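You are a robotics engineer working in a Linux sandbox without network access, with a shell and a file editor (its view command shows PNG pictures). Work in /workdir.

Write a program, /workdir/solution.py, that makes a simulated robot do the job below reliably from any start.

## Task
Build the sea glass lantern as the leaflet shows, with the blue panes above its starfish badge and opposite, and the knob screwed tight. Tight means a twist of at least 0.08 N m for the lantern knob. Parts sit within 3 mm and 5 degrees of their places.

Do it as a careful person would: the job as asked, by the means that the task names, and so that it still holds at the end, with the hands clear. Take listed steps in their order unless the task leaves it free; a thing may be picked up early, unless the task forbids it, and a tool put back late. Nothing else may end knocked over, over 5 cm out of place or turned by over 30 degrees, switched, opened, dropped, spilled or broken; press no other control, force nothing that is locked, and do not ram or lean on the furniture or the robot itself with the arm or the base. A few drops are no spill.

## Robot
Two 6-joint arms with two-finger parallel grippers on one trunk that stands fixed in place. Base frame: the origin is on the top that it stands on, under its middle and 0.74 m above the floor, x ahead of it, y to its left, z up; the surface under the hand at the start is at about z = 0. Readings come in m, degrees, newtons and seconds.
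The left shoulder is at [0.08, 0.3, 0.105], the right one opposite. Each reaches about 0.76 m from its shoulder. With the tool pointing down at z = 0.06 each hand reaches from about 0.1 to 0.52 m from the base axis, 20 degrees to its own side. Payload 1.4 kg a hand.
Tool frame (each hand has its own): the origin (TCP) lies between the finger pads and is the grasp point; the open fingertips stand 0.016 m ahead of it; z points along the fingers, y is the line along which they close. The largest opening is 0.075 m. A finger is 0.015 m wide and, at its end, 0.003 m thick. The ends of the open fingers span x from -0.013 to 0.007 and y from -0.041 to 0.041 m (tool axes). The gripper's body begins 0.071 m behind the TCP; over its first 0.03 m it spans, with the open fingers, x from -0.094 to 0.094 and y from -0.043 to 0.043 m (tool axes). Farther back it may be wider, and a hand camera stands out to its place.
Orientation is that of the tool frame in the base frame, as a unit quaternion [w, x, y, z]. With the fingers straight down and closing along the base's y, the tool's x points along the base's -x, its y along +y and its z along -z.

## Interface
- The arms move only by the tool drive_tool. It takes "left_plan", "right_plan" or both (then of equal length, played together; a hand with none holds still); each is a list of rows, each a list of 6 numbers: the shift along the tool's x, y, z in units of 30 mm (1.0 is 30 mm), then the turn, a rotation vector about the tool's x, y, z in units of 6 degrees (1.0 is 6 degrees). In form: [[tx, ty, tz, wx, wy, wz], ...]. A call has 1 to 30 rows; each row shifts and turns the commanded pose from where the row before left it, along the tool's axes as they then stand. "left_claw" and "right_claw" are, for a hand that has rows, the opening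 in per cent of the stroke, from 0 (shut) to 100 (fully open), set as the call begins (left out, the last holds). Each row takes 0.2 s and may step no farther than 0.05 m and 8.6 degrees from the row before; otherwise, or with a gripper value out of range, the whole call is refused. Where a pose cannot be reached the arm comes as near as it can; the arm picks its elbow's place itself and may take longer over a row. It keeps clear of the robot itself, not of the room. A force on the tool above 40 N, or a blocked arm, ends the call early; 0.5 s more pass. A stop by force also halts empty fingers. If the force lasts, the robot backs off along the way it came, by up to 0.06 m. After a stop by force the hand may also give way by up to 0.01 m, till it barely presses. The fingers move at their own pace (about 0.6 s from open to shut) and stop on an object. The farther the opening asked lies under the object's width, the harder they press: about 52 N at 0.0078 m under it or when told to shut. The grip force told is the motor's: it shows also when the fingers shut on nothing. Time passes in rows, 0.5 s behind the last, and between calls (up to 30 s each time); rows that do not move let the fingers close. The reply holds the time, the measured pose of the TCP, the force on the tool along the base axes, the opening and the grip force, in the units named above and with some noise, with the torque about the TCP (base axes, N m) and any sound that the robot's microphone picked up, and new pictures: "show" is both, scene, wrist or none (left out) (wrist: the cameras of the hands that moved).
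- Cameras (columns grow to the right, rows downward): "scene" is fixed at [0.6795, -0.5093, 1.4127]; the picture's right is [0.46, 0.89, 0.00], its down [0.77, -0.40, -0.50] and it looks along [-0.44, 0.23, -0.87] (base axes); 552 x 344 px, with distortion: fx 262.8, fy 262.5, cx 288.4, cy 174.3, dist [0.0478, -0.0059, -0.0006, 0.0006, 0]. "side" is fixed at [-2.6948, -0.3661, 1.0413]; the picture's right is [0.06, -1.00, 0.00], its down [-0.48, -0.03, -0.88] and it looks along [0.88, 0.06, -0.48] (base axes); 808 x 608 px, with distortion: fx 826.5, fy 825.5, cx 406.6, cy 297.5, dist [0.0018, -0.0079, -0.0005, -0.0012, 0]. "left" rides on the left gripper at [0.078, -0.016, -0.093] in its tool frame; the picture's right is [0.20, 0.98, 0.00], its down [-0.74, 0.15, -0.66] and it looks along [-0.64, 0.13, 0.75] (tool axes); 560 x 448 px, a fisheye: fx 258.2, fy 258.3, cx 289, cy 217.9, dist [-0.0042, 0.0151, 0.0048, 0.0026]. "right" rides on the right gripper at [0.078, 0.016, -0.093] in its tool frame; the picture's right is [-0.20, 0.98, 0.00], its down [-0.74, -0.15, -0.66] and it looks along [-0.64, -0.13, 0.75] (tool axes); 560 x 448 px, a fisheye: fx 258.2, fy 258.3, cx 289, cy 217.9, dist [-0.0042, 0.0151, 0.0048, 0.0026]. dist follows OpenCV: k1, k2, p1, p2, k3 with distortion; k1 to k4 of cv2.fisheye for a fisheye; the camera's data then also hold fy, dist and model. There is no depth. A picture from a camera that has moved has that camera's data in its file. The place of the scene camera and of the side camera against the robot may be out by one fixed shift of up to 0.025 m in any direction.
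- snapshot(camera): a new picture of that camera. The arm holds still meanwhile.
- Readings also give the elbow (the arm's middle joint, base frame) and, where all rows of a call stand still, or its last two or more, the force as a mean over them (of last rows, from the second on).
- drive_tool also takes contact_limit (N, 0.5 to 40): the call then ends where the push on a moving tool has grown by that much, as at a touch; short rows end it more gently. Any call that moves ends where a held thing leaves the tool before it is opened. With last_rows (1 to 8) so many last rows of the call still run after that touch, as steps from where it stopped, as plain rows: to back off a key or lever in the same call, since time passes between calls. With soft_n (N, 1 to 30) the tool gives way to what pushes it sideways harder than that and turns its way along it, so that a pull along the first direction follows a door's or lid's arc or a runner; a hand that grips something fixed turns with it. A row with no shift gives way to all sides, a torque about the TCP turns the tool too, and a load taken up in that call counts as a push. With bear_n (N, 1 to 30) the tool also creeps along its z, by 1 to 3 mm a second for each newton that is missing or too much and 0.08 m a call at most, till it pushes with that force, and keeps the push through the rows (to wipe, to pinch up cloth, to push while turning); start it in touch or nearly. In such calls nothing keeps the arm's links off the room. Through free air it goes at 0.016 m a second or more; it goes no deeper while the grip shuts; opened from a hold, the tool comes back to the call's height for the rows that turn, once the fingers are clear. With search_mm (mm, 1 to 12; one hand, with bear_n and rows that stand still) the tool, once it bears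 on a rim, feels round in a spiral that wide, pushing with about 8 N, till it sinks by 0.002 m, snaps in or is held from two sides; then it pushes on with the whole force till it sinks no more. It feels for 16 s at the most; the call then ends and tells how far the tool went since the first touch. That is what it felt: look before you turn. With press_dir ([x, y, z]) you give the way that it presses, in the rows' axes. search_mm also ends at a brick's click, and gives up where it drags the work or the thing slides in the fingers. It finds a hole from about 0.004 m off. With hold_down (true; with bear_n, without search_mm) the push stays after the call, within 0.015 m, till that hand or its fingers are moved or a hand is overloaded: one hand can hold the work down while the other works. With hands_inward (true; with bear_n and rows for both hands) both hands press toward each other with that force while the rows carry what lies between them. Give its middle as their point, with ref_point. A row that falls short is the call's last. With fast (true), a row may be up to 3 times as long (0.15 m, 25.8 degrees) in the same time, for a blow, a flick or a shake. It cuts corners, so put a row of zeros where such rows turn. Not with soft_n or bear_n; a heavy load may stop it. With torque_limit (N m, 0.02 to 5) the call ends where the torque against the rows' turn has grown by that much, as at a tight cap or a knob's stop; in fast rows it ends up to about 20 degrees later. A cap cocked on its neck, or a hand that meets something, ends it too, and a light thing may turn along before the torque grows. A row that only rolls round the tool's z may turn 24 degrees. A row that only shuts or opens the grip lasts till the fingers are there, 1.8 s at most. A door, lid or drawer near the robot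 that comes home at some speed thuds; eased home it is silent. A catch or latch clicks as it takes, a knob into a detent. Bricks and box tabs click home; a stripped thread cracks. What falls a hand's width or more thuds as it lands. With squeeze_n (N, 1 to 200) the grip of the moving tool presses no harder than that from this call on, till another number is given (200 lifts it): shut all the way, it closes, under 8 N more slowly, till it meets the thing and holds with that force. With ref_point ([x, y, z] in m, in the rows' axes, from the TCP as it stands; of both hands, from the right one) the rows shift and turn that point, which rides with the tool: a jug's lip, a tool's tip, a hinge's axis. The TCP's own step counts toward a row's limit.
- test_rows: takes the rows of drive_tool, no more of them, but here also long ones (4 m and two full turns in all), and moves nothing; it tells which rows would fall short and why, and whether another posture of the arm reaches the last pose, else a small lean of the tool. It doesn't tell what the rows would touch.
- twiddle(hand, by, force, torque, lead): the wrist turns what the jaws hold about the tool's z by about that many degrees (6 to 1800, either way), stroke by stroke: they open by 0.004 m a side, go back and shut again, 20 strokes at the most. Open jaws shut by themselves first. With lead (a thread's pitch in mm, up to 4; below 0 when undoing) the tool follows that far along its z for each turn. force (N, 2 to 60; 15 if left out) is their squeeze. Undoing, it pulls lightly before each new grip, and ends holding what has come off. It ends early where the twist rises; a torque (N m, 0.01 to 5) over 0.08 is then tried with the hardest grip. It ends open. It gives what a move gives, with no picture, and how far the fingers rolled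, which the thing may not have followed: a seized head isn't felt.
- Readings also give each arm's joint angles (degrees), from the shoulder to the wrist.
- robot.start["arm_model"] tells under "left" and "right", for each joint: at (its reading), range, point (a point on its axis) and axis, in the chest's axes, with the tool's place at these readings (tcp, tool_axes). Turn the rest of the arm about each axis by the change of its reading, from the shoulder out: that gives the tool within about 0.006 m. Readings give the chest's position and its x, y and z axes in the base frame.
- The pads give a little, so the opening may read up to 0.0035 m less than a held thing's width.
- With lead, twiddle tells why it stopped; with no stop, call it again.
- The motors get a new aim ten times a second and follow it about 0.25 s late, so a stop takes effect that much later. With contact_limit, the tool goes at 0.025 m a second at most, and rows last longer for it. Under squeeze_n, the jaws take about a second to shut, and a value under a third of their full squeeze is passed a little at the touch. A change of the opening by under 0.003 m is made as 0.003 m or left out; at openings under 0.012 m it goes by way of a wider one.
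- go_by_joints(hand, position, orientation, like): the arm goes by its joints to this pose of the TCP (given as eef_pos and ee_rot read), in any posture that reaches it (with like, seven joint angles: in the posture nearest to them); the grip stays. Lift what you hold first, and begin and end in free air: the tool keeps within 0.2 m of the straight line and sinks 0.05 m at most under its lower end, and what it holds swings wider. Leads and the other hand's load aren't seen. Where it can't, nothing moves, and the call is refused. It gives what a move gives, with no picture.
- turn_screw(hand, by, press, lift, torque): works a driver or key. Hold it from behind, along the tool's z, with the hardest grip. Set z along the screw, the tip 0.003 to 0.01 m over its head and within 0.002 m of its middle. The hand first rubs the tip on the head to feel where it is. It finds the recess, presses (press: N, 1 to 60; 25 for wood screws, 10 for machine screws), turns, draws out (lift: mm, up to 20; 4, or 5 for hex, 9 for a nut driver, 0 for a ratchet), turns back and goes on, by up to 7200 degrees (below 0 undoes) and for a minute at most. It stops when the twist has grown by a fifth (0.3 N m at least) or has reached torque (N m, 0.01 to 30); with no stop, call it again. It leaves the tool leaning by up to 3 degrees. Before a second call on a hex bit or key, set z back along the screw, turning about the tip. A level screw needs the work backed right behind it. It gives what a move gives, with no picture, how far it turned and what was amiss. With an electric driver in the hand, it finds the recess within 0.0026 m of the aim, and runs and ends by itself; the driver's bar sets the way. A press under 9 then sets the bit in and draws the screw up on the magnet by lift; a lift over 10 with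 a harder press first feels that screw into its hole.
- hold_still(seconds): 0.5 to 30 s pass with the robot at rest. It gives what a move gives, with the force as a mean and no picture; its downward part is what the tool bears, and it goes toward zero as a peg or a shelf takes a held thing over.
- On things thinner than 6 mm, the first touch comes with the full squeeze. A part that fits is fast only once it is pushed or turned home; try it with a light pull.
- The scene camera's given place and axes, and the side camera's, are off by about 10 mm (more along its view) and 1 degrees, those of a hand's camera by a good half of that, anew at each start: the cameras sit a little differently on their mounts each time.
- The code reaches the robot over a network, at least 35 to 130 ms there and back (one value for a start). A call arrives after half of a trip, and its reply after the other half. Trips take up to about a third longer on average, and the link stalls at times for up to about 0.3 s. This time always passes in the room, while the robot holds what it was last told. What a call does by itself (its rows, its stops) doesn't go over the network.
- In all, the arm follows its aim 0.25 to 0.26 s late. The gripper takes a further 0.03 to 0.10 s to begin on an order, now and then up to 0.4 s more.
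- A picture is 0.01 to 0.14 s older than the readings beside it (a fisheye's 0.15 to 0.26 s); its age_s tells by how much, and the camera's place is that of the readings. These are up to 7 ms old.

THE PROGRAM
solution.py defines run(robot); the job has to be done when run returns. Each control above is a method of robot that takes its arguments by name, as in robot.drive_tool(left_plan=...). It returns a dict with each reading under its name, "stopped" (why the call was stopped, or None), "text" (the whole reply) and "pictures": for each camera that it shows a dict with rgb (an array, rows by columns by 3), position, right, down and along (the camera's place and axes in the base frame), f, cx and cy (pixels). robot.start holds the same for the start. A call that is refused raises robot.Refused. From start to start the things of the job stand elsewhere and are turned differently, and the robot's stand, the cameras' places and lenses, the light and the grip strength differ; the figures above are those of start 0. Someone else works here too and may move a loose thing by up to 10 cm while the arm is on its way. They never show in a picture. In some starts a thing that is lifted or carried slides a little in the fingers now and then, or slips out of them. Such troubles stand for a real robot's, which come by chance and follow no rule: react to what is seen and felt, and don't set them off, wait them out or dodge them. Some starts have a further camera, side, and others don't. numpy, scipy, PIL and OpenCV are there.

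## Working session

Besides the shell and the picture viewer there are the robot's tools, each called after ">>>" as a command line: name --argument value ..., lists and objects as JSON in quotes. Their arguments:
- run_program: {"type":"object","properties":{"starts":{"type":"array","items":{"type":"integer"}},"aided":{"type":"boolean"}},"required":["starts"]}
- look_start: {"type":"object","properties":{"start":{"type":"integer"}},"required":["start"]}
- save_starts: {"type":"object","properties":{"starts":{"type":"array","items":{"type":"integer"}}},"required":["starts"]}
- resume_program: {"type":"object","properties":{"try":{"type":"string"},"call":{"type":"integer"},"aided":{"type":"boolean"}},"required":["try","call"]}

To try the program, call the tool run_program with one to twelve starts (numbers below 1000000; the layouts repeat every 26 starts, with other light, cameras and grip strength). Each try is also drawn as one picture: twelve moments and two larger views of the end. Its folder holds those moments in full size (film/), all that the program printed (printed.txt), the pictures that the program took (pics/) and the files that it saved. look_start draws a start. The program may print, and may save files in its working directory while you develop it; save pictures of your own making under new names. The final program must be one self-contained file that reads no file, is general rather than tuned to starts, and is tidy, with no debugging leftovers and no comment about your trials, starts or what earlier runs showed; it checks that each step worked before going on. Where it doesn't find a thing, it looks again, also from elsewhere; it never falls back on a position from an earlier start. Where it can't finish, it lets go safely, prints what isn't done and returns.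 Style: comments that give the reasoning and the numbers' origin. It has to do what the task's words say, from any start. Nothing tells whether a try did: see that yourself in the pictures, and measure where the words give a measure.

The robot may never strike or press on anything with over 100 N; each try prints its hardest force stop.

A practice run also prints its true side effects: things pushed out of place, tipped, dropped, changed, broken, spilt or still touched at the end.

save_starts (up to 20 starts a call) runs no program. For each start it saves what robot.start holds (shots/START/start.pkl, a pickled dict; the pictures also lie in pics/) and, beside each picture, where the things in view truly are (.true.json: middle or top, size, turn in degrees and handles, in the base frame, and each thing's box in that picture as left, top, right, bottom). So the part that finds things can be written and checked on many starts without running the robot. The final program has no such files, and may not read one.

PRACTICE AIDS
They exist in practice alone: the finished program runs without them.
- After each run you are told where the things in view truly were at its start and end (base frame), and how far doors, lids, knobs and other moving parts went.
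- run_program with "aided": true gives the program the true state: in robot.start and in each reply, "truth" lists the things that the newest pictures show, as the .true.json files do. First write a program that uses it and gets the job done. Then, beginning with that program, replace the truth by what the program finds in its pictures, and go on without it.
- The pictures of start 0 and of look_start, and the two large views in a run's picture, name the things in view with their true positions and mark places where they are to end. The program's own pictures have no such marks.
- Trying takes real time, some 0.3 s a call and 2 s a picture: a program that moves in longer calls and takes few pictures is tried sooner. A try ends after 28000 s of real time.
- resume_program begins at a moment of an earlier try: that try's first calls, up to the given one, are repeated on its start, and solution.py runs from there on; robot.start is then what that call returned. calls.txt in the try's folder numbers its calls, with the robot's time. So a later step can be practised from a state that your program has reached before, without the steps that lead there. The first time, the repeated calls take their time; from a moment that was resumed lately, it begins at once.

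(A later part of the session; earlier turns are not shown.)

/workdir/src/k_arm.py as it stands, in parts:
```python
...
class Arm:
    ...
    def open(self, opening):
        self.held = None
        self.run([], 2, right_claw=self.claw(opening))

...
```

```bash
cd /workdir && cat src/e_belief.py src/g_fit.py && sed -n 1,189p src/d_parts.py
```

```text
# ----------------------------------------------------------------------------------------------
# What is believed: one Kalman filter over the arm's faults and the poses of all things.
# ----------------------------------------------------------------------------------------------

def spread(shift_mm, turn_deg):
    """The covariance of a twist, from standard deviations (one, or one for each axis)."""
    sigma = np.r_[np.full(3, MM) * shift_mm, np.full(3, DEG) * turn_deg]
    return np.diag(sigma ** 2)


class Belief:
    def __init__(self):
        self.cov = np.zeros((0, 0))
        self.members = []

    def add(self, member, cov):
        self.members.append(member)
        self.cov = block_diag(self.cov, cov)
        return slice(len(self.cov) - len(cov), len(self.cov))

    def relation(self, frame, thing):
        """The thing's pose in a frame (None: the table's), and how the state bears on it."""
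        if frame is None:
            return thing.pose(), thing.gain()
        T = inv(frame.pose()) @ thing.pose()
        return T, thing.gain() - adjoint(inv(T)) @ frame.gain()

    def learn(self, gain, info, pull):
        """Takes in a measurement of gain @ state, given in information form."""
        PH = self.cov @ gain.T
        K = PH @ np.linalg.inv(np.eye(len(info)) + info @ gain @ PH)
        step = K @ pull
        self.cov -= K @ info @ PH.T
        self.cov = (self.cov + self.cov.T) / 2
        for member in self.members:
            member.nudge(step[member.slot])


class Thing:
    """A pose that rides on a parent (None: the table), with a shape."""

    def __init__(self, belief, name, shape, parent=None, local=np.eye(4), cov=np.zeros((6, 6))):
        self.belief, self.name, self.shape = belief, name, shape
        self.parent, self.local = parent, local
        self.slot = belief.add(self, cov)

    def nudge(self, step):
        self.local = self.local @ from_twist(step)

    def pose(self):
        return self.local if self.parent is None else self.parent.pose() @ self.local

    def gain(self):
        if self.parent is None:
            H = np.zeros((6, len(self.belief.cov)))
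        else:
            H = adjoint(inv(self.local)) @ self.parent.gain()
        H[:, self.slot] += np.eye(6)
        return H

    def put(self, parent, local, cov):
        """Forgets where the thing was."""
        self.parent, self.local = parent, local
        self.belief.cov[self.slot, :] = self.belief.cov[:, self.slot] = 0
        self.loosen(cov)

    def loosen(self, cov):
        self.belief.cov[self.slot, self.slot] += cov

    def turn(self, T):
        """Takes other axes for a thing that looks the same in them."""
        self.local, A, P = self.local @ T, adjoint(inv(T)), self.belief.cov
        P[self.slot, :] = A @ P[self.slot, :]
        P[:, self.slot] = P[:, self.slot] @ A.T

    def hand_over(self, parent):
        """Lets the thing ride on another parent from now on."""
        self.local, H = self.belief.relation(parent, self)
        self.parent = parent
        P = self.belief.cov
        P[self.slot, :] = H @ P
        P[:, self.slot] = P @ H.T

    def confine(self, frame, local, cov):
        """Learns that the thing lies at `local` in a frame, within cov."""
        T, H = self.belief.relation(frame, self)
        info = np.linalg.inv(cov)
        self.belief.learn(H, info, info @ to_twist(inv(T) @ local))


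# ----------------------------------------------------------------------------------------------
# Fitting a shape's edges to a picture.
# ----------------------------------------------------------------------------------------------

class Outline:
    """The edge points of a shape that a picture shows, with the shape at pose T in the camera's
    axes and `others` (shape, pose) standing in the way."""

    def __init__(self, picture, shape, T, others):
        eye = inv(T)[:3, 3]
        points, tangents, dark, line = shape.edges(eye)
        X = apply(T, points)
        keep = np.flatnonzero(picture.at(picture.valid, picture.project(X)))
        keep = keep[shape.shows(eye, points[keep], line[keep])]
        for other, place in others:
            if len(keep):
                back = inv(place)
                keep = keep[~other.hides(back[:3, 3], apply(back, X[keep]), 0.4 * MM)]
        pixels = picture.project(X[keep])
        # Pixels per metre along each of the shape's axes.
        slope = np.stack([picture.project(X[keep] + 1e-6 * T[:3, k]) - pixels
                          for k in range(3)], 2) / 1e-6
        along = (slope @ tangents[keep, :, None])[..., 0]
        scale = picture.focal[0] / np.linalg.norm(X[keep], axis=1)
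        sideways = np.linalg.norm(along, axis=1) > 0.3 * scale      # not seen end on
        keep, slope, along = keep[sideways], slope[sideways], unit(along[sideways])
        self.points, self.tangents, self.line = points[keep], tangents[keep], line[keep]
        self.pixels, self.normals = pixels[sideways], np.c_[-along[:, 1], along[:, 0]]
        across = (self.normals[:, None] @ slope)[:, 0]
        self.dark = np.sign((across * dark[keep]).sum(1))
        self.slope = np.c_[across, np.cross(self.points, across)]     # pixels per twist
        # The points of one edge share their errors, so a long edge counts as a few points.
        self.weight = (3 / np.maximum(np.bincount(self.line)[self.line], 3)) ** 0.7
        # Two edges side by side blur into one, which lies at neither's place.
        apart = self.pixels[:, None] - self.pixels
        self.crowded = ((self.line[:, None] != self.line)
                        & (np.abs(self.normals @ self.normals.T) > 0.95)
                        & (np.abs(apart @ self.normals[..., None])[..., 0] < 3)
                        & (np.abs(apart @ along[..., None])[..., 0] < 7)).any(1)
        self.blur = np.hypot(np.where(self.crowded, 1.1, 0.5), 0.2 * MM * scale[sideways])


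def align(A, peaks, strength, weight, blur, starts, rounds):
    """Finds the step u, a priori normal with unit spread, that brings the edge points (moved by
    A @ u pixels) onto peaks. All starts are drawn toward their nearest peaks, each round with
    less added blur and fewer starts left."""
    u = starts
    for extra, count in rounds:
        width = np.hypot(blur, extra).astype(np.float32)
        miss = (peaks - (u @ A.T).astype(np.float32)[..., None]) / width[:, None]
        like = strength * np.exp(-0.5 * np.minimum(miss * miss, 50))
        score = np.log(1 + like.max(2) / 0.1) @ weight - 0.5 * (u * u).sum(1)
        best = np.argsort(-score)[:count]
        like = like[best]
        total = like.sum(2) + 1e-12
        aim = (like * peaks).sum(2) / total
        w = weight * total / (total + 0.1) * np.minimum(total * 3, 1) / width ** 2
        info = (A.T * w[:, None]) @ A
        pull = (w * aim) @ A
        u = np.linalg.solve(info + np.eye(6), pull[..., None])[..., 0]
    return u[0], score[best[0]], w[0], aim[0], total[0]


class Fit:
    """The pose near `expected` (covariance cov) at which the shape's edges match the picture.
    match: the share of edge points found; score: the evidence for this pose."""

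    def __init__(self, picture, shape, expected, cov, others):
        values, vectors = np.linalg.eigh(cov)
        root = vectors * np.sqrt(np.maximum(values, 0))
        random = np.random.default_rng(0)
        self.shape, self.pose = shape, expected
        self.match = self.score = self.seen = 0.0
        u, share, last = np.zeros(6), 1.0, False
        while True:
            outline = Outline(picture, shape, self.pose, others)
            if len(outline.pixels) < 6:
                return
            A = outline.slope @ root
            doubt = share * np.percentile(np.linalg.norm(A, axis=1), 80)        # pixels
            peaks, strength = picture.peaks(outline.pixels, outline.normals, outline.dark,
                                            int(np.clip(3 * doubt + 2, 4, 30)))
            starts = u + share * 1.3 * random.normal(size=(int(min(100 * doubt, 700)) + 1, 6))
            starts[0] = u
            rounds = [(doubt / 2, 40), (doubt / 3, 30), (doubt / 5, 15), (doubt / 8, 8),
                      (doubt / 16, 3), (doubt / 16, 1)]
            u, score, w, aim, found = align(A, peaks + (A @ u).astype(np.float32)[:, None], strength,
                                            outline.weight, outline.blur, starts, rounds)
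            self.pose = expected @ from_twist(root @ u)
            if last:
                break
            last = doubt < 4
            share *= 0 if last else 0.3
        self.outline, self.step, self.score = outline, root @ u, score
        self.misses = np.where(found > 0.02, aim - A @ u, np.nan)
        self.seen = outline.weight.sum()
        self.match = np.minimum(found * 3, 1) @ outline.weight / self.seen
        self.info = (outline.slope.T * w) @ outline.slope
        self.pull = (w * aim) @ outline.slope

    def lever(self):
        """By how many pixels a degree of turn about z shifts the edges, all taken together."""
        return np.sqrt(self.outline.slope[:, 5] ** 2 @ self.outline.weight) * DEG

    def teach(self, belief, gain):
        """Passes the fit on, allowing for faults of the shape, the lens and the linear model."""
        floor = spread(0.12 * self.shape.rough + 0.03 * np.linalg.norm(self.step[:3]) / MM,
                       0.08 * self.shape.rough + 0.03 * np.linalg.norm(self.step[3:]) / DEG)
        soften = np.linalg.inv(np.eye(6) + self.info @ floor)
        belief.learn(gain, soften @ self.info, soften @ self.pull)


# ----------------------------------------------------------------------------------------------
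# The kit's parts and the hand, in mm as measured in close pictures. Each part's origin is the
# middle of its underside.
# ----------------------------------------------------------------------------------------------

STROKE = 75 * MM    # the fingers' largest opening
PITCH = 48          # of the posts, from the lantern's middle
DECK = 32           # the base's top
CAP = 51            # the top of the roof's cap, on which the knob comes to sit
BOARD = 8           # the boards' thickness
SLOTS = (-84, -28, 28, 84)
POST_RACKS = [((75, 114), (-104, 104), 24)]
PANE_RACKS = [((-105, -45), (y - 6, y + 6), 22) for y in SLOTS]
POST_SEATS = [shift(96 * MM, y * MM, BOARD * MM) for y in SLOTS]
PANE_SEATS = [shift(-74.5 * MM, y * MM, BOARD * MM) for y in SLOTS]


def base_shape():
    s = Shape("slate")
    s.block((-75, 75), (-75, 75), (0, 13))
    s.paint = "pale"
    s.block((-68, 68), (-68, 68), (13, DECK))
    s.paint = "brass"
    s.tube(26, 28.7, (DECK, 38))
    s.square(75, 13, 20)
    s.square(75, 0, 10)
    s.square(68, DECK, 24)
    s.square(68, 13, 14, dark=-1)
    for x, y in CORNERS:
        s.square(9.15, DECK, 4, (x * PITCH, y * PITCH), dark=1)
    s.circle(26, 38, 24)
    s.circle(28.7, 38, 24)
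    s.circle(26, DECK, 24, dark=-1)
    s.circle(28.7, DECK, 24, dark=1)
    return s.finish()


def board_shape(racks, load=None, seats=()):
    s = Shape("wood", 360, rough=4)
    s.block((-130, 130), (-120, 120), (0, BOARD))
    s.rectangle((-130, 130), (-120, 120), BOARD)
    s.rectangle((-130, 130), (-120, 120), 0)
    for x, y, top in racks:
        s.block(x, y, (BOARD, top))
        s.rectangle(x, y, top)
    for seat in seats:
        s.include(load, seat)
    return s.finish()


def post_shape():
    s = Shape("cream", 90, (0, 90))
    s.block((-9, 9), (-9, 9), (0, 112.4))
    s.drum((4, 112.4), (4, 116), (1.5, 122.5))
    s.uprights(9, (0, 112.4), 16)
    for k in range(4):
        out, side = rot(EZ * k * np.pi / 2)[:, :2].T
        s.edge(9 * out - 9 * side, 9 * out + 9 * side, 4)
        s.edge(9 * out - 2.2 * side + 18.4 * EZ, 9 * out + 2.2 * side + 18.4 * EZ, 2, dark=EZ)
        for e in (-1, 1):
            groove = 9 * out + 2.2 * e * side
            s.edge(groove + 18 * EZ, groove + 104 * EZ, 12, dark=-e * side)
            s.edge(9 * out + 4 * e * side + 112.4 * EZ, 9 * (out + e * side) + 112.4 * EZ, 2)
    s.mantle((4, 112.4), (4, 117), 3)
    return s.finish()


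def pane_shape(colour):
    s = Shape(colour, 180, (0, 90), rough=2)
    s.glossy = True
    s.block((-42.5, 42.5), (-2, 2), (0, 94))
    for y in (-2, 2):
        for z in (0, 94):
            s.edge((-42.5, y, z), (42.5, y, z), 14)
        for x in (-42.5, 42.5):
            s.edge((x, y, 0), (x, y, 94), 14)
    # The hand's camera sees a held pane edge on, and then only its corners tell where it ends.
    for x, z in ((-42.5, 0), (42.5, 0), (-42.5, 94), (42.5, 94)):
        s.edge((x, -2, z), (x, 2, z), 3)
    return s.finish()


def frame_shape():
    s = Shape()
    for e in (-1, 1):
        s.block((-60, 60), (36 * e, 60 * e), (0, 10))
        s.block((36 * e, 60 * e), (-36, 36), (0, 10))
    for z in (0, 10):
        s.square(60, z, 18)
        s.square(36, z, 12)
    s.uprights(60, (0, 10), 2)
    for x, y in CORNERS:
        s.square(4.6, 10, 2, (x * PITCH, y * PITCH), dark=1)
    return s.finish()


def roof_shape():
    s = Shape("teal")
    s.solid([(x * r, y * r, z) for x, y in CORNERS for r, z in ((64, 8), (64, 11), (19.1, 31.6))])
    s.block((-35, 35), (-35, 35), (0, 8))
    s.block((-17.9, 17.9), (-17.9, 17.9), (31.6, CAP))
    s.paint = "brass"
    s.drum((2.7, CAP), (2.7, 59.5), (1.5, 61))
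    s.square(64, 11, 20)
    s.square(17.9, CAP, 8)
    s.square(17.9, 31.6, 8)
    s.uprights(17.9, (31.6, CAP), 4)
    for x, y in CORNERS:
        s.edge((64 * x, 64 * y, 11), (19.1 * x, 19.1 * y, 31.6), 10)
    s.mantle((2.7, CAP), (2.7, 59.5), 4)
    s.shoulder(1.5, 61, 12)
    return s.finish()


def holder_shape():
    s = Shape("brass", 0, (0, 90, 180))
    s.tube(20.3, 25, (0, 22))
    s.drum((25, 0), (25, 3))
    s.circle(25, 22, 40)
    s.circle(20.3, 22, 32)
    s.circle(25, 0, 32)
    s.circle(20.3, 3, 24)
    s.mantle((25, 0), (25, 22), 6)
    return s.finish()


def candle_shape():
    s = Shape("cream", 0, (0, 90))
    s.drum((19, 0), (19, 41))
    s.paint = "flame"
    s.drum((2, 41), (4, 48), (1, 58))
    s.circle(19, 41, 32)
    s.circle(19, 0, 32)
    s.mantle((19, 0), (19, 41), 10)
    s.shoulder(4, 47.5, 12)
    return s.finish()


def knob_shape():
    s = Shape("brass", 0, (0, 92, 146, 180))
    collar, body = [(10.85, 0), (10.85, 9.85)], [(13.75, 12), (13.75, 25.4), (5.9, 30.55)]
    s.drum(*collar)
    s.paint = "pale"
    s.drum((11, 9.85), *body)
    s.circle(*collar[0], 32)
    s.circle(11, 9.85, 32, dark=-1)
    for rim in body:
        s.shoulder(*rim, 28)
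    s.mantle(*collar, 4)
    s.mantle(*body[:2], 5)
    s.mantle(*body[1:], 3)
    return s.finish()


def leaflet_shape(w=210, d=150, h=265):
    """The sheet leans back from its lower edge, on a stand."""
    s = Shape("pale", 360, rough=25)
    s.solid([(x, y, z) for x in (-w, w) for y, z in ((0, 0), (d, h), (193, 0))])
    s.edge((-w, 0, 0), (w, 0, 0), 30)
    s.edge((-w, d, h), (w, d, h), 20)
    for x in (-w, w):
        s.edge((x, 0, 0), (x, d, h), 24)
    return s.finish()


@lru_cache(None)
def hand_shape(opening):
    """Fingers and gripper body in the tool's axes; the opening in mm."""
    s = Shape()
    for side in (-1, 1):
        def at(x, y, z):
            return x, side * (y + opening / 2), z
        tip, kink, knee = at(6.6, 2.85, 15.8), at(6.6, 7.63, -11.2), at(6.6, 23.07, -48.3)
        front, root = at(6.6, -0.73, 15.8), at(6.6, 3.9, -60)
        back, heel = at(-3.75, -0.73, 15.8), at(-48.7, 2.4, -32)
        waist = [kink, at(6.6, 0.9, -11.2), at(-29.1, 1, -11.2)]
        s.solid([tip, front, back, at(-3.75, 2.85, 15.8)] + waist)
        s.solid(waist + [knee, heel, root, at(6.6, 23, -63), at(-48.7, 20, -63), at(-48.7, 4, -63)])
        s.solid([heel] + [at(x, y, z) for x in (-48.7, -100) for y in (4, 20) for z in (-45, -63)])
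        s.edge(tip, kink, 8, dark=-side * EY)
        s.edge(kink, knee, 12, dark=-side * EY)
        s.edge(tip, front, 2, dark=-EZ)
        s.edge(back, heel, 12, dark=EX)
        s.edge(front, root, 14)
    s.block((-100, 7), (-47, 47), (-90, -62))
    s.block((-71, -17), (-27, 27), (-190, -90))
    return s.finish()
```

```bash
cd /workdir && for s in 20 17 15; do echo == $s; cat runs/027_start$s/cycles.txt | cut -c1-330; done; cat exp/x12.py
```

```text
== 20
{"k": 0, "cycle": 0, "variant": 0, "error": 0, "70": {"call": 162, "look": 61, "miss": [-0.19, -0.6, 68.46], "turn": [-0.67, 0.39, 0.12], "F": [5.07, 0.08, 2.05], "w": 0.0032, "grip": 32.9, "z": 0.149, "truth": [["lantern post", [0.33, -0.175, 0.075], 45.0, 0], ["lantern post", [0.397, -0.243, 0.075], 45.0, 2], ["lantern post", 
{"k": 0, "cycle": 1, "variant": 0, "error": 1.4, "70": {"call": 181, "look": 66, "miss": [-0.93, 0.18, 68.17], "turn": [-0.58, 0.31, 0.67], "F": [4.48, 0.96, 1.89], "w": 0.0032, "grip": 33.2, "z": 0.149, "truth": [["lantern post", [0.33, -0.175, 0.075], 45.0, 0], ["lantern post", [0.397, -0.243, 0.075], 45.0, 1], ["lantern post"
{"k": 0, "cycle": 2, "variant": 1, "error": 1.4, "70": {"call": 198, "look": 71, "miss": [-1.21, 0.01, 69.15], "turn": [-0.63, 0.21, 0.5], "F": [4.53, 0.86, 1.97], "w": 0.0032, "grip": 32.9, "z": 0.149, "truth": [["lantern post", [0.33, -0.175, 0.075], 45.0, 0], ["lantern post", [0.398, -0.242, 0.075], 45.0, 1], ["lantern post",
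{"k": 0, "cycle": 3, "variant": 2, "error": 1.4, "70": {"call": 216, "look": 76, "miss": [-1.36, -1.0, 67.14], "turn": [-0.49, 0.21, 0.29], "F": [4.27, 0.58, 1.64], "w": 0.0032, "grip": 33.0, "z": 0.148, "truth": [["lantern post", [0.33, -0.175, 0.075], 45.0, 0], ["lantern post", [0.397, -0.243, 0.076], 45.0, 2], ["lantern post"
{"k": 0, "cycle": 4, "variant": 0, "error": -1.4, "70": {"call": 235, "look": 81, "miss": [-0.29, -0.63, 68.59], "turn": [-0.26, 0.46, -0.01], "F": [4.63, 0.18, 1.75], "w": 0.0032, "grip": 32.7, "z": 0.149, "truth": [["lantern post", [0.33, -0.175, 0.075], 45.0, 0], ["lantern post", [0.397, -0.243, 0.075], 45.0, 1], ["lantern po
{"k": 0, "cycle": 5, "variant": 1, "error": -1.4, "70": {"call": 254, "look": 86, "miss": [-0.05, -2.84, 68.58], "turn": [-0.43, 0.39, -0.28], "F": [4.42, 0.63, 2.0], "w": 0.0032, "grip": 33.0, "z": 0.149, "truth": [["lantern post", [0.33, -0.174, 0.075], 45.0, 0], ["lantern post", [0.397, -0.243, 0.075], 45.0, 1], ["lantern pos
{"k": 0, "cycle": 6, "variant": 2, "error": -1.4, "70": {"call": 269, "look": 91, "miss": [0.98, -2.03, 70.32], "turn": [-0.41, 0.45, -0.43], "F": [4.74, 0.54, 1.93], "w": 0.0032, "grip": 33.9, "z": 0.151, "truth": [["lantern post", [0.33, -0.175, 0.075], 45.0, 1], ["lantern post", [0.397, -0.244, 0.076], 45.0, 2], ["lantern pos
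{"k": 0, "cycle": 7, "variant": 0, "error": 1.8, "70": {"call": 284, "look": 96, "miss": [-0.87, -0.4, 70.51], "turn": [-0.49, 0.44, 0.3], "F": [4.59, 0.67, 1.86], "w": 0.0032, "grip": 33.5, "z": 0.151, "truth": [["lantern post", [0.33, -0.174, 0.075], 45.0, 0], ["lantern post", [0.397, -0.243, 0.075], 45.0, 1], ["lantern post",
{"k": 0, "cycle": 8, "variant": 1, "error": 1.8, "70": {"call": 301, "look": 101, "miss": [0.09, -0.13, 69.18], "turn": [-0.5, 0.36, 0.42], "F": [4.43, 1.04, 2.18], "w": 0.0032, "grip": 33.0, "z": 0.149, "truth": [["lantern post", [0.33, -0.174, 0.075], 45.0, 0], ["lantern post", [0.398, -0.243, 0.075], 45.0, 1], ["lantern post"
{"k": 0, "cycle": 9, "variant": 2, "error": 1.8, "70": {"call": 320, "look": 106, "miss": [-1.61, 0.01, 69.86], "turn": [-0.53, 0.49, 0.69], "F": [4.34, 0.49, 1.86], "w": 0.0032, "grip": 33.3, "z": 0.15, "truth": [["lantern post", [0.33, -0.174, 0.075], 45.0, 0], ["lantern post", [0.397, -0.242, 0.075], 45.0, 1], ["lantern post"
{"k": 0, "cycle": 10, "variant": 0, "error": -1.8, "70": {"call": 336, "look": 111, "miss": [1.38, -1.1, 71.25], "turn": [-0.46, 0.51, -0.26], "F": [4.64, -0.23, 2.11], "w": 0.0032, "grip": 33.4, "z": 0.152, "truth": [["lantern post", [0.33, -0.175, 0.075], 45.0, 0], ["lantern post", [0.398, -0.244, 0.076], 45.0, 2], ["lantern p
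{"k": 0, "cycle": 11, "variant": 1, "error": -1.8, "70": {"call": 352, "look": 116, "miss": [2.1, -1.24, 69.18], "turn": [-0.49, 0.65, -0.66], "F": [4.63, -0.3, 2.22], "w": 0.0032, "grip": 33.5, "z": 0.15, "truth": [["lantern post", [0.33, -0.175, 0.075], 45.0, 1], ["lantern post", [0.397, -0.244, 0.076], 45.0, 2], ["lantern pos
{"k": 0, "cycle": 12, "variant": 2, "error": -1.8, "70": {"call": 369, "look": 121, "miss": [0.27, -0.66, 69.88], "turn": [-0.54, 0.69, -0.15], "F": [4.21, -0.34, 2.09], "w": 0.0032, "grip": 33.2, "z": 0.15, "truth": [["lantern post", [0.33, -0.175, 0.075], 45.0, 0], ["lantern post", [0.397, -0.243, 0.075], 45.0, 2], ["lantern p
{"k": 1, "cycle": 0, "variant": 0, "error": 0, "70": {"call": 393, "look": 128, "miss": [0.05, -0.55, 67.87], "turn": [-0.42, -0.11, -0.15], "F": [3.26, 2.08, 1.6], "w": 0.0032, "grip": 33.2, "z": 0.147, "truth": [["lantern post", [0.33, -0.175, 0.075], 45.0, 0], ["lantern post", [0.398, -0.242, 0.075], 45.0, 0], ["lantern post"
{"k": 1, "cycle": 1, "variant": 0, "error": 1.4, "70": {"call": 412, "look": 133, "miss": [-0.63, -1.74, 64.84], "turn": [-1.42, 0.14, 0.12], "F": [2.84, 1.41, 1.45], "w": 0.0032, "grip": 33.4, "z": 0.145, "truth": [["lantern post", [0.33, -0.174, 0.075], 45.0, 0], ["lantern post", [0.398, -0.242, 0.075], 45.0, 0], ["lantern pos
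{"k": 1, "cycle": 2, "variant": 1, "error": 1.4, "70": {"call": 431, "look": 138, "miss": [-0.85, 0.1, 69.81], "turn": [-0.7, -0.27, 0.12], "F": [3.3, 1.96, 1.9], "w": 0.0032, "grip": 32.9, "z": 0.15, "truth": [["lantern post", [0.33, -0.174, 0.075], 45.0, 1], ["lantern post", [0.398, -0.243, 0.075], 45.0, 0], ["lantern post", [
{"k": 1, "cycle": 3, "variant": 2, "error": 1.4, "70": {"call": 448, "look": 143, "miss": [-1.14, 1.46, 69.05], "turn": [-0.58, -0.32, 0.48], "F": [3.58, 2.02, 1.82], "w": 0.0032, "grip": 33.5, "z": 0.15, "truth": [["lantern post", [0.33, -0.174, 0.075], 45.0, 1], ["lantern post", [0.398, -0.243, 0.075], 45.0, 0], ["lantern post
{"k": 1, "cycle": 4, "variant": 0, "error": -1.4, "70": {"call": 464, "look": 148, "miss": [-0.02, 1.48, 68.41], "turn": [-0.8, -0.21, 0.25], "F": [3.93, 1.01, 1.78], "w": 0.0032, "grip": 33.1, "z": 0.149, "truth": [["lantern post", [0.33, -0.175, 0.075], 45.0, 0], ["lantern post", [0.398, -0.243, 0.075], 45.0, 0], ["lantern pos
{"k": 1, "cycle": 5, "variant": 1, "error": -1.4, "70": {"call": 480, "look": 153, "miss": [-0.58, 1.52, 68.92], "turn": [-0.66, -0.07, -0.02], "F": [2.94, 1.7, 1.49], "w": 0.0032, "grip": 33.0, "z": 0.15, "truth": [["lantern post", [0.33, -0.174, 0.075], 45.0, 1], ["lantern post", [0.398, -0.243, 0.075], 45.0, 0], ["lantern pos
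{"k": 1, "cycle": 6, "variant": 2, "error": -1.4, "70": {"call": 499, "look": 158, "miss": [-0.81, 1.12, 68.33], "turn": [-0.66, 0.08, 0.43], "F": [3.6, 2.2, 1.84], "w": 0.0032, "grip": 34.0, "z": 0.149, "truth": [["lantern post", [0.33, -0.174, 0.075], 45.0, 0], ["lantern post", [0.398, -0.243, 0.075], 45.0, 0], ["lantern post"
{"k": 1, "cycle": 7, "variant": 0, "error": 1.8, "70": {"call": 518, "look": 163, "miss": [-1.86, 1.17, 68.99], "turn": [-0.53, -0.34, 0.84], "F": [2.95, 1.96, 0.94], "w": 0.0032, "grip": 33.1, "z": 0.149, "truth": [["lantern post", [0.33, -0.174, 0.075], 45.0, 1], ["lantern post", [0.398, -0.243, 0.075], 45.0, 0], ["lantern pos
{"k": 1, "cycle": 8, "variant": 1, "error": 1.8, "70": {"call": 534, "look": 168, "miss": [-1.12, 1.12, 71.04], "turn": [-0.17, -0.32, 0.48], "F": [3.81, 1.75, 1.91], "w": 0.0032, "grip": 32.1, "z": 0.14, "truth": [["lantern post", [0.328, -0.175, 0.076], 45.0, 2], ["lantern post", [0.398, -0.243, 0.075], 45.0, 1], ["lantern pos
{"k": 1, "cycle": 9, "variant": 2, "error": 1.8, "misses": 4, "trouble": "no entry"}
== 17
{"k": 0, "cycle": 0, "variant": 0, "error": 0, "70": {"call": 139, "look": 57, "miss": [-0.65, 0.18, 67.9], "turn": [-0.61, 0.33, 0.22], "F": [4.5, 0.87, 1.92], "w": 0.0032, "grip": 51.6, "z": 0.149, "truth": [["lantern post", [0.33, -0.174, 0.075], 45.0, 0], ["lantern post", [0.398, -0.243, 0.075], 45.0, 0], ["lantern post", [0
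{"k": 0, "cycle": 1, "variant": 0, "error": 1.4, "70": {"call": 154, "look": 62, "miss": [-0.45, 0.61, 68.62], "turn": [-0.67, -0.02, 0.25], "F": [5.01, 1.08, 2.16], "w": 0.0032, "grip": 52.2, "z": 0.147, "truth": [["lantern post", [0.33, -0.175, 0.075], 45.0, 1], ["lantern post", [0.397, -0.243, 0.075], 45.0, 2], ["lantern post
{"k": 0, "cycle": 2, "variant": 1, "error": 1.4, "70": {"call": 167, "look": 67, "miss": [-1.37, 0.6, 68.96], "turn": [-0.48, 0.25, 0.29], "F": [4.44, 1.87, 2.02], "w": 0.0032, "grip": 51.8, "z": 0.148, "truth": [["lantern post", [0.33, -0.174, 0.075], 45.0, 0], ["lantern post", [0.398, -0.242, 0.075], 45.0, 1], ["lantern post",
{"k": 0, "cycle": 3, "variant": 2, "error": 1.4, "70": {"call": 182, "look": 72, "miss": [-1.49, 0.36, 69.02], "turn": [-0.66, -0.04, 0.84], "F": [4.19, 1.1, 2.11], "w": 0.0032, "grip": 52.1, "z": 0.15, "truth": [["lantern post", [0.33, -0.174, 0.075], 45.0, 0], ["lantern post", [0.397, -0.243, 0.075], 45.0, 1], ["lantern post",
{"k": 0, "cycle": 4, "variant": 0, "error": -1.4, "70": {"call": 199, "look": 77, "miss": [-0.19, 0.1, 70.32], "turn": [-0.21, 0.21, 0.01], "F": [4.61, 0.81, 2.21], "w": 0.0032, "grip": 51.7, "z": 0.151, "truth": [["lantern post", [0.33, -0.174, 0.075], 45.0, 0], ["lantern post", [0.398, -0.243, 0.075], 45.0, 1], ["lantern post"
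{"k": 0, "cycle": 5, "variant": 1, "error": -1.4, "70": {"call": 216, "look": 82, "miss": [-0.49, -0.67, 70.58], "turn": [-0.33, 0.37, -0.03], "F": [4.53, 0.52, 2.22], "w": 0.0032, "grip": 51.9, "z": 0.153, "truth": [["lantern post", [0.33, -0.175, 0.075], 45.0, 1], ["lantern post", [0.397, -0.244, 0.075], 45.0, 2], ["lantern po
{"k": 0, "cycle": 6, "variant": 2, "error": -1.4, "70": {"call": 234, "look": 87, "miss": [-0.86, -0.36, 71.28], "turn": [-0.33, 0.41, 0.13], "F": [4.57, 0.89, 2.03], "w": 0.0032, "grip": 51.7, "z": 0.153, "truth": [["lantern post", [0.33, -0.175, 0.075], 45.0, 1], ["lantern post", [0.397, -0.243, 0.076], 45.0, 2], ["lantern pos
{"k": 0, "cycle": 7, "variant": 0, "error": 1.8, "70": {"call": 251, "look": 92, "miss": [-1.53, -0.58, 71.41], "turn": [-0.79, 0.01, 0.26], "F": [3.68, 1.36, 1.62], "w": 0.0032, "grip": 51.7, "z": 0.154, "truth": [["lantern post", [0.33, -0.175, 0.075], 45.0, 1], ["lantern post", [0.396, -0.243, 0.076], 45.0, 2], ["lantern post
{"k": 0, "cycle": 8, "variant": 1, "error": 1.8, "70": {"call": 264, "look": 97, "miss": [-1.54, -0.48, 70.46], "turn": [-0.66, -0.49, 0.44], "F": [4.75, 1.82, 2.28], "w": 0.0032, "grip": 52.5, "z": 0.154, "truth": [["lantern post", [0.33, -0.175, 0.075], 45.0, 1], ["lantern post", [0.396, -0.243, 0.076], 45.0, 2], ["lantern pos
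{"k": 0, "cycle": 9, "variant": 2, "error": 1.8, "70": {"call": 281, "look": 102, "miss": [-1.06, 0.46, 70.2], "turn": [-0.62, -0.33, 0.27], "F": [4.47, 1.12, 2.34], "w": 0.0032, "grip": 51.8, "z": 0.154, "truth": [["lantern post", [0.33, -0.174, 0.075], 45.0, 0], ["lantern post", [0.397, -0.243, 0.076], 45.0, 1], ["lantern post
{"k": 0, "cycle": 10, "variant": 0, "error": -1.8, "70": {"call": 297, "look": 107, "miss": [-0.83, -0.23, 71.31], "turn": [-0.15, -0.08, 0.06], "F": [4.87, 0.66, 2.38], "w": 0.0032, "grip": 52.1, "z": 0.155, "truth": [["lantern post", [0.33, -0.175, 0.075], 45.0, 1], ["lantern post", [0.397, -0.243, 0.076], 45.0, 2], ["lantern 
{"k": 0, "cycle": 11, "variant": 1, "error": -1.8, "70": {"call": 314, "look": 112, "miss": [-0.65, 0.88, 71.67], "turn": [-0.3, -0.05, 0.52], "F": [4.65, 0.24, 2.19], "w": 0.0032, "grip": 51.5, "z": 0.156, "truth": [["lantern post", [0.33, -0.174, 0.075], 45.0, 0], ["lantern post", [0.397, -0.243, 0.075], 45.0, 2], ["lantern po
{"k": 0, "cycle": 12, "variant": 2, "error": -1.8, "70": {"call": 334, "look": 117, "miss": [-1.27, 0.42, 71.82], "turn": [-0.35, -0.34, 0.44], "F": [4.48, 1.43, 1.93], "w": 0.0032, "grip": 52.4, "z": 0.154, "truth": [["lantern post", [0.33, -0.174, 0.075], 45.0, 0], ["lantern post", [0.397, -0.243, 0.075], 45.0, 1], ["lantern p
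{"k": 1, "cycle": 0, "variant": 0, "error": 0, "70": {"call": 352, "look": 124, "miss": [-0.18, 0.01, 68.28], "turn": [-0.3, -0.02, -0.19], "F": [3.65, 1.86, 1.98], "w": 0.0032, "grip": 52.0, "z": 0.148, "truth": [["lantern post", [0.33, -0.175, 0.075], 45.0, 0], ["lantern post", [0.398, -0.243, 0.075], 45.0, 0], ["lantern post"
{"k": 1, "cycle": 1, "variant": 0, "error": 1.4, "70": {"call": 369, "look": 129, "miss": [0.39, 0.22, 67.12], "turn": [-0.52, -0.28, -0.3], "F": [3.5, 2.06, 1.82], "w": 0.0032, "grip": 51.7, "z": 0.148, "truth": [["lantern post", [0.33, -0.175, 0.075], 45.0, 1], ["lantern post", [0.398, -0.243, 0.075], 45.0, 0], ["lantern post"
{"k": 1, "cycle": 2, "variant": 1, "error": 1.4, "70": {"call": 384, "look": 134, "miss": [0.46, -0.3, 66.0], "turn": [-0.56, -0.08, -0.34], "F": [3.58, 2.12, 2.24], "w": 0.0032, "grip": 51.7, "z": 0.146, "truth": [["lantern post", [0.33, -0.175, 0.075], 45.0, 1], ["lantern post", [0.398, -0.243, 0.075], 45.0, 0], ["lantern post
{"k": 1, "cycle": 3, "variant": 2, "error": 1.4, "70": {"call": 401, "look": 139, "miss": [-0.23, -0.29, 65.9], "turn": [-0.43, -0.24, 0.02], "F": [3.48, 2.28, 1.82], "w": 0.0032, "grip": 52.0, "z": 0.146, "truth": [["lantern post", [0.33, -0.175, 0.075], 45.0, 1], ["lantern post", [0.398, -0.243, 0.075], 45.0, 0], ["lantern pos
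{"k": 1, "cycle": 4, "variant": 0, "error": -1.4, "70": {"call": 420, "look": 144, "miss": [0.96, -0.46, 66.81], "turn": [0.21, 0.28, -0.31], "F": [-0.35, -0.37, 1.21], "w": 0.0032, "grip": 52.1, "z": 0.147, "truth": [["lantern post", [0.33, -0.175, 0.075], 44.0, 1], ["lantern post", [0.398, -0.243, 0.075], 45.0, 0], ["lantern p
{"k": 1, "cycle": 5, "variant": 1, "error": -1.4, "70": {"call": 439, "look": 149, "miss": [1.12, -1.15, 65.91], "turn": [0.03, -0.05, -0.25], "F": [0.55, -0.28, 0.93], "w": 0.0032, "grip": 52.1, "z": 0.148, "truth": [["lantern post", [0.329, -0.176, 0.076], 45.0, 2], ["lantern post", [0.398, -0.243, 0.075], 46.0, 1], ["lantern 
{"k": 1, "cycle": 6, "variant": 2, "error": -1.4, "70": {"call": 459, "look": 154, "miss": [1.26, -0.25, 64.34], "turn": [-0.06, 0.34, -0.42], "F": [-2.79, -1.87, -2.56], "w": 0.0032, "grip": 52.0, "z": 0.146, "truth": [["lantern post", [0.33, -0.175, 0.075], 44.0, 1], ["lantern post", [0.398, -0.243, 0.075], 45.0, 0], ["lantern
{"k": 1, "cycle": 7, "variant": 0, "error": 1.8, "70": {"call": 478, "look": 159, "miss": [1.78, 1.09, 63.28], "turn": [0.27, 0.23, 0.25], "F": [-3.47, -2.0, -3.49], "w": 0.0032, "grip": 52.4, "z": 0.141, "truth": [["lantern post", [0.33, -0.176, 0.075], 45.0, 1], ["lantern post", [0.398, -0.243, 0.075], 45.0, 0], ["lantern post
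{"k": 1, "cycle": 8, "variant": 1, "error": 1.8, "70": {"call": 497, "look": 164, "miss": [1.28, 2.77, 63.17], "turn": [0.37, 0.5, 0.11], "F": [-3.47, -2.01, -3.92], "w": 0.0032, "grip": 52.0, "z": 0.141, "truth": [["lantern post", [0.33, -0.175, 0.075], 45.0, 1], ["lantern post", [0.398, -0.243, 0.075], 45.0, 0], ["lantern post
{"k": 1, "cycle": 9, "variant": 2, "error": 1.8, "misses": 4, "trouble": "no entry"}
== 15
{"k": 0, "cycle": 0, "variant": 0, "error": 0, "70": {"call": 180, "look": 71, "miss": [-0.58, -0.23, 69.42], "turn": [-0.47, 0.13, 0.38], "F": [5.21, 0.12, 2.03], "w": 0.0032, "grip": 35.6, "z": 0.149, "truth": [["lantern post", [0.33, -0.175, 0.075], 45.0, 0], ["lantern post", [0.398, -0.243, 0.075], 45.0, 0], ["lantern post",
{"k": 0, "cycle": 1, "variant": 0, "error": 1.4, "70": {"call": 198, "look": 76, "miss": [-1.27, -0.98, 69.79], "turn": [-0.46, 0.49, 0.44], "F": [4.35, 0.48, 1.94], "w": 0.0034, "grip": 35.4, "z": 0.15, "truth": [["lantern post", [0.33, -0.175, 0.075], 45.0, 0], ["lantern post", [0.397, -0.243, 0.075], 45.0, 1], ["lantern post"
{"k": 0, "cycle": 2, "variant": 1, "error": 1.4, "70": {"call": 217, "look": 81, "miss": [0.17, -0.2, 69.33], "turn": [-0.37, 0.4, 0.47], "F": [4.66, 0.43, 2.17], "w": 0.0032, "grip": 35.8, "z": 0.149, "truth": [["lantern post", [0.33, -0.174, 0.075], 45.0, 0], ["lantern post", [0.398, -0.243, 0.075], 45.0, 1], ["lantern post", 
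{"k": 0, "cycle": 3, "variant": 2, "error": 1.4, "70": {"call": 234, "look": 86, "miss": [-0.63, -1.09, 70.73], "turn": [-0.5, 0.41, 0.51], "F": [4.87, 0.61, 2.07], "w": 0.0034, "grip": 35.6, "z": 0.15, "truth": [["lantern post", [0.33, -0.175, 0.075], 45.0, 0], ["lantern post", [0.397, -0.243, 0.075], 45.0, 1], ["lantern post",
{"k": 0, "cycle": 4, "variant": 0, "error": -1.4, "70": {"call": 253, "look": 91, "miss": [0.93, -1.88, 72.29], "turn": [-0.38, 0.22, 0.17], "F": [4.37, 0.47, 1.9], "w": 0.0032, "grip": 34.9, "z": 0.152, "truth": [["lantern post", [0.33, -0.175, 0.075], 45.0, 1], ["lantern post", [0.397, -0.244, 0.076], 45.0, 2], ["lantern post"
{"k": 0, "cycle": 5, "variant": 1, "error": -1.4, "misses": 4, "trouble": "no entry"}
import json


def run(robot):
    job = Job(robot)
    job.kit = Kit(job.world, job.arm)
    steps = job.steps()
    job.todo = steps[2:]
    arm, mover, world = job.arm, job.mover, job.world
    out = open("cycles.txt", "a")
    for parts, handling, seat in steps[2:8]:
        thing = job.handiest(parts, handling, seat)
        job.fit(thing, handling, seat)
        parts.remove(thing)
    debug_save(job, "blue")

    def state(thing, seat):
        R = rotvec((inv(seat.origin()) @ thing.pose())[:3, :3] @ seat.local[:3, :3].T) / DEG
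        truth = arm.reply.get("truth") or []
        truth = truth["things"] if isinstance(truth, dict) else truth
        own = [t for t in truth if "green" in t["name"] and np.linalg.norm(np.subtract(t["centre"], seat.pose()[:3, 3])[:2]) < 0.03]
        return dict(call=_count[0], look=_count[1], miss=(seat.miss(thing) / MM).round(2).tolist(), turn=R.round(2).tolist(),
                    F=arm.reply.get("right_mean force", arm.reply["right_ft_force"]), w=arm.opening, grip=arm.reply["right_gripper_force"],
                    z=own[0]["centre"][2] if own else None,
                    truth=[(t["name"], t["centre"], t["yaw"], t["tilt"]) for t in truth if "post" in t["name"] or "pane" in t["name"] or "base" in t["name"]])

    def broken(s):
        return any(n == "lantern post" and (c[2] > 0.083 or tilt > 12) for n, c, y, tilt in s["truth"])

    for k, (parts, handling, seat) in enumerate(steps[8:10]):
        thing = parts.pop(0)
        hold, lift, goal = job.choose(thing, handling, seat, 0)
        mover.pick(thing, handling, hold, lift, 0.6)
        let_go = mover.arrive(thing, handling, seat)
        for cycle in range(13):
            variant = max(cycle - 1, 0) % 3
            error = 0 if cycle == 0 else (1.4, -1.4, 1.8, -1.8)[(cycle - 1) // 3]
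            corner = np.array([np.sign(mover.hold(thing)[0, 2]) * -42.5, 0, 94]) * MM
            thing.local = thing.local @ shift(*corner) @ spin(error * np.sign(corner[0]), EY) @ shift(*-corner)
            rec = dict(k=k, cycle=cycle, variant=variant, error=error)
            debug("CYCLE", k, cycle, variant, error)
            try:
                for offset in 2.5 * handling.play * PROBES[[0, 2, 3, 0]]:
                    lined = mover.line_up(thing, handling, seat, offset)
                    for depth in (2, 6) * lined:
                        miss = mover.nudge_to(thing, seat, np.r_[offset, seat.entry - depth * MM])
                        if miss[2] > 3 * MM:
                            lined = False
                            break
                    if lined:
                        arm.slide(seat.pose(z=70 * MM) @ mover.hold(thing), 4 * MM, rest=3, show="wrist", touching=True)
                        world.jostle(seat.frame)
                        arm.look()
                        miss = seat.miss(thing)
                        lined = miss[2] < 81 * MM and np.hypot(*miss[:2]) < 5 * MM and seat.skew(thing) < 5
                    if lined:
                        break
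                    rec["misses"] = rec.get("misses", 0) + 1
                    mover.draw_out(thing, seat)
                else:
                    raise Trouble("no entry")
                rec["70"] = state(thing, seat)
                if variant == 1:
                    arm.run([], 3, right_claw=0, squeeze_n=6)
                arm.slide(seat.pose(z=(12 if variant == 2 else -1) * MM) @ mover.hold(thing), 4 * MM, rest=3, show="wrist", touching=True)
                world.jostle(seat.frame)
                arm.look()
                rec["end"] = state(thing, seat)
                arm.open(handling.open)
                thing.put(seat.frame, seat.local, slack(thing, 0.5, 0.3))
                arm.run([], 2, show="wrist")
                rec["open"] = state(thing, seat)
                thing.local = shift(z=(rec["open"]["z"] or 0.079) - 0.079) @ seat.local
                if cycle < 12:
                    arm.slide(thing.pose() @ hold, 4 * MM, rest=3, show="wrist", touching=True)
                    arm.look()
                    mover.clasp(thing, handling, 40)
                    thing.hand_over(world.hand)
                    arm.held, arm.grasp = thing, arm.opening
                    thing.loosen(in_pads(thing, (0.3, 1, 0.3), (1, 0.1, 1)))
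                    mover.draw_out(thing, seat)
                    thing.confine(world.hand, shift(y=-thing.local[1, 3]) @ thing.local, in_pads(thing, (50, 0.2, 50), 50))
                    arm.look()
                    rec["out"] = state(thing, seat)
            except Trouble as trouble:
                debug("TROUBLE", trouble)
                rec["trouble"] = str(trouble)
            print(json.dumps(rec), file=out, flush=True)
            if "trouble" in rec or broken(rec.get("out", rec["open"])):
                debug("BROKEN")
                return
        mover.withdraw()


def hold_in_seat(hold, mover, thing):
    return hold
```

```bash
cd /workdir && cat > t42.py <<'E'
import json,sys
for run in sys.argv[1:]:
    print(run)
    for l in open(f'runs/{run}/cycles.txt'):
        r=json.loads(l)
        if 'end' not in r: print(r['k'],r['cycle'],r['variant'],r['error'],r.get('misses'),r.get('trouble'));continue
        e,o=r['end'],r['open']
        print(r['k'],'%2d'%r['cycle'],'v',r['variant'],'%4.1f'%r['error'],'m',r.get('misses',0),'end miss',e['miss'][2],'Fz',e['F'][2],'z',e['z'],'open z',o['z'],'tilt',[t[3] for t in o['truth'] if 'green' in t[0] and t[1][1]<-.1], 'posts',[t[3] for t in o['truth'] if 'post' in t[0]])
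E
python t42.py 027_start20 027_start17 027_start15
```

```text
027_start20
0  0 v 0  0.0 m 0 end miss -1.32 Fz 4.05 z 0.079 open z 0.079 tilt [0] posts [0, 0, 0, 0, 0]
0  1 v 0  1.4 m 0 end miss 5.41 Fz 12.28 z 0.086 open z 0.079 tilt [0] posts [0, 0, 0, 0, 0]
0  2 v 1  1.4 m 0 end miss 0.05 Fz 1.16 z 0.08 open z 0.079 tilt [0] posts [0, 0, 0, 0, 0]
0  3 v 2  1.4 m 0 end miss 13.88 Fz 5.74 z 0.095 open z 0.094 tilt [1] posts [2, 3, 2, 3, 0]
0  4 v 0 -1.4 m 0 end miss -0.52 Fz 1.89 z 0.08 open z 0.079 tilt [0] posts [0, 0, 0, 0, 0]
0  5 v 1 -1.4 m 0 end miss -0.29 Fz 1.92 z 0.08 open z 0.079 tilt [0] posts [0, 0, 0, 0, 0]
0  6 v 2 -1.4 m 0 end miss 14.97 Fz 4.91 z 0.096 open z 0.096 tilt [1] posts [2, 3, 2, 3, 0]
0  7 v 0  1.8 m 0 end miss 8.47 Fz 13.05 z 0.089 open z 0.079 tilt [0] posts [0, 0, 0, 0, 0]
0  8 v 1  1.8 m 0 end miss 0.77 Fz 1.05 z 0.081 open z 0.079 tilt [0] posts [0, 0, 0, 0, 0]
0  9 v 2  1.8 m 0 end miss 12.88 Fz 0.89 z 0.093 open z 0.079 tilt [0] posts [0, 0, 0, 0, 0]
0 10 v 0 -1.8 m 0 end miss 0.68 Fz 0.73 z 0.081 open z 0.079 tilt [0] posts [0, 0, 0, 0, 0]
0 11 v 1 -1.8 m 0 end miss 6.68 Fz 7.89 z 0.09 open z 0.09 tilt [4] posts [2, 3, 2, 4, 0]
0 12 v 2 -1.8 m 0 end miss 13.85 Fz 1.01 z 0.093 open z 0.079 tilt [0] posts [0, 0, 0, 0, 0]
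1  0 v 0  0.0 m 0 end miss -0.24 Fz 2.16 z 0.079 open z 0.079 tilt [0, 0] posts [0, 0, 0, 0]
1  1 v 0  1.4 m 0 end miss 0.83 Fz 4.52 z 0.081 open z 0.079 tilt [0, 0] posts [0, 0, 0, 0]
1  2 v 1  1.4 m 0 end miss -0.96 Fz 1.03 z 0.079 open z 0.079 tilt [0, 0] posts [0, 0, 0, 0]
1  3 v 2  1.4 m 0 end miss 12.56 Fz 1.16 z 0.093 open z 0.079 tilt [0, 0] posts [0, 0, 0, 0]
1  4 v 0 -1.4 m 0 end miss -0.96 Fz 0.7 z 0.079 open z 0.079 tilt [0, 0] posts [0, 0, 0, 0]
1  5 v 1 -1.4 m 0 end miss -1.51 Fz 0.76 z 0.079 open z 0.079 tilt [0, 0] posts [0, 0, 0, 0]
1  6 v 2 -1.4 m 0 end miss 12.55 Fz 1.26 z 0.093 open z 0.079 tilt [0, 0] posts [0, 0, 0, 0]
1  7 v 0  1.8 m 0 end miss -0.68 Fz 0.96 z 0.079 open z 0.079 tilt [0, 0] posts [0, 0, 0, 0]
1  8 v 1  1.8 m 0 end miss 5.75 Fz 9.92 z 0.079 open z 0.079 tilt [0, 0] posts [0, 0, 0, 0]
1 9 2 1.8 4 no entry
027_start17
0  0 v 0  0.0 m 0 end miss -1.79 Fz 2.47 z 0.079 open z 0.079 tilt [0] posts [0, 0, 0, 0, 0]
0  1 v 0  1.4 m 0 end miss 1.31 Fz 4.98 z 0.08 open z 0.079 tilt [0] posts [0, 0, 0, 0, 0]
0  2 v 1  1.4 m 0 end miss -0.61 Fz 2.31 z 0.079 open z 0.079 tilt [0] posts [0, 0, 0, 0, 0]
0  3 v 2  1.4 m 0 end miss 14.84 Fz 4.44 z 0.096 open z 0.096 tilt [1] posts [2, 3, 2, 3, 0]
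0  4 v 0 -1.4 m 0 end miss 1.34 Fz 1.15 z 0.082 open z 0.079 tilt [0] posts [0, 0, 0, 0, 0]
0  5 v 1 -1.4 m 0 end miss 6.65 Fz 9.25 z 0.089 open z 0.079 tilt [0] posts [0, 0, 0, 0, 0]
0  6 v 2 -1.4 m 0 end miss 16.05 Fz 3.66 z 0.098 open z 0.079 tilt [0] posts [0, 0, 0, 0, 0]
0  7 v 0  1.8 m 0 end miss 7.65 Fz 10.62 z 0.09 open z 0.09 tilt [2] posts [2, 3, 2, 3, 0]
0  8 v 1  1.8 m 0 end miss 6.9 Fz 9.25 z 0.09 open z 0.09 tilt [1] posts [2, 3, 2, 3, 0]
0  9 v 2  1.8 m 0 end miss 14.48 Fz 3.15 z 0.098 open z 0.098 tilt [2] posts [1, 3, 2, 3, 0]
0 10 v 0 -1.8 m 0 end miss 8.06 Fz 10.54 z 0.092 open z 0.092 tilt [3] posts [2, 3, 2, 3, 0]
0 11 v 1 -1.8 m 0 end miss 7.26 Fz 8.04 z 0.092 open z 0.091 tilt [2] posts [2, 3, 2, 3, 0]
0 12 v 2 -1.8 m 0 end miss 15.07 Fz 1.59 z 0.097 open z 0.079 tilt [0] posts [0, 0, 0, 0, 0]
1  0 v 0  0.0 m 0 end miss -0.88 Fz 5.02 z 0.079 open z 0.079 tilt [0, 0] posts [0, 0, 0, 0]
1  1 v 0  1.4 m 0 end miss -1.48 Fz 5.78 z 0.079 open z 0.079 tilt [0, 0] posts [0, 0, 0, 0]
1  2 v 1  1.4 m 0 end miss -1.85 Fz 4.38 z 0.079 open z 0.079 tilt [0, 0] posts [0, 0, 0, 0]
1  3 v 2  1.4 m 0 end miss 7.87 Fz 1.24 z 0.088 open z 0.079 tilt [0, 0] posts [0, 0, 0, 0]
1  4 v 0 -1.4 m 0 end miss -1.12 Fz 10.34 z 0.08 open z 0.079 tilt [0, 0] posts [0, 0, 0, 0]
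1  5 v 1 -1.4 m 0 end miss -3.08 Fz 7.32 z 0.079 open z 0.079 tilt [0, 0] posts [0, 0, 0, 0]
1  6 v 2 -1.4 m 0 end miss 5.5 Fz 1.35 z 0.087 open z 0.079 tilt [0, 0] posts [0, 0, 0, 0]
1  7 v 0  1.8 m 0 end miss 1.55 Fz 17.05 z 0.079 open z 0.079 tilt [0, 0] posts [0, 0, 0, 0]
1  8 v 1  1.8 m 0 end miss -2.51 Fz 10.61 z 0.079 open z 0.079 tilt [0, 0] posts [0, 0, 0, 0]
1 9 2 1.8 4 no entry
027_start15
0  0 v 0  0.0 m 0 end miss 1.16 Fz 0.66 z 0.081 open z 0.079 tilt [0] posts [0, 0, 0, 0, 0]
0  1 v 0  1.4 m 0 end miss 8.26 Fz 13.09 z 0.088 open z 0.079 tilt [0] posts [0, 0, 0, 0, 0]
0  2 v 1  1.4 m 0 end miss 1.38 Fz 1.14 z 0.081 open z 0.079 tilt [0] posts [0, 0, 0, 0, 0]
0  3 v 2  1.4 m 0 end miss 14.45 Fz 1.05 z 0.094 open z 0.079 tilt [0] posts [0, 0, 0, 0, 0]
0  4 v 0 -1.4 m 0 end miss 9.25 Fz 11.08 z 0.089 open z 0.089 tilt [1] posts [2, 3, 2, 4, 0]
0 5 1 -1.4 4 no entry
```

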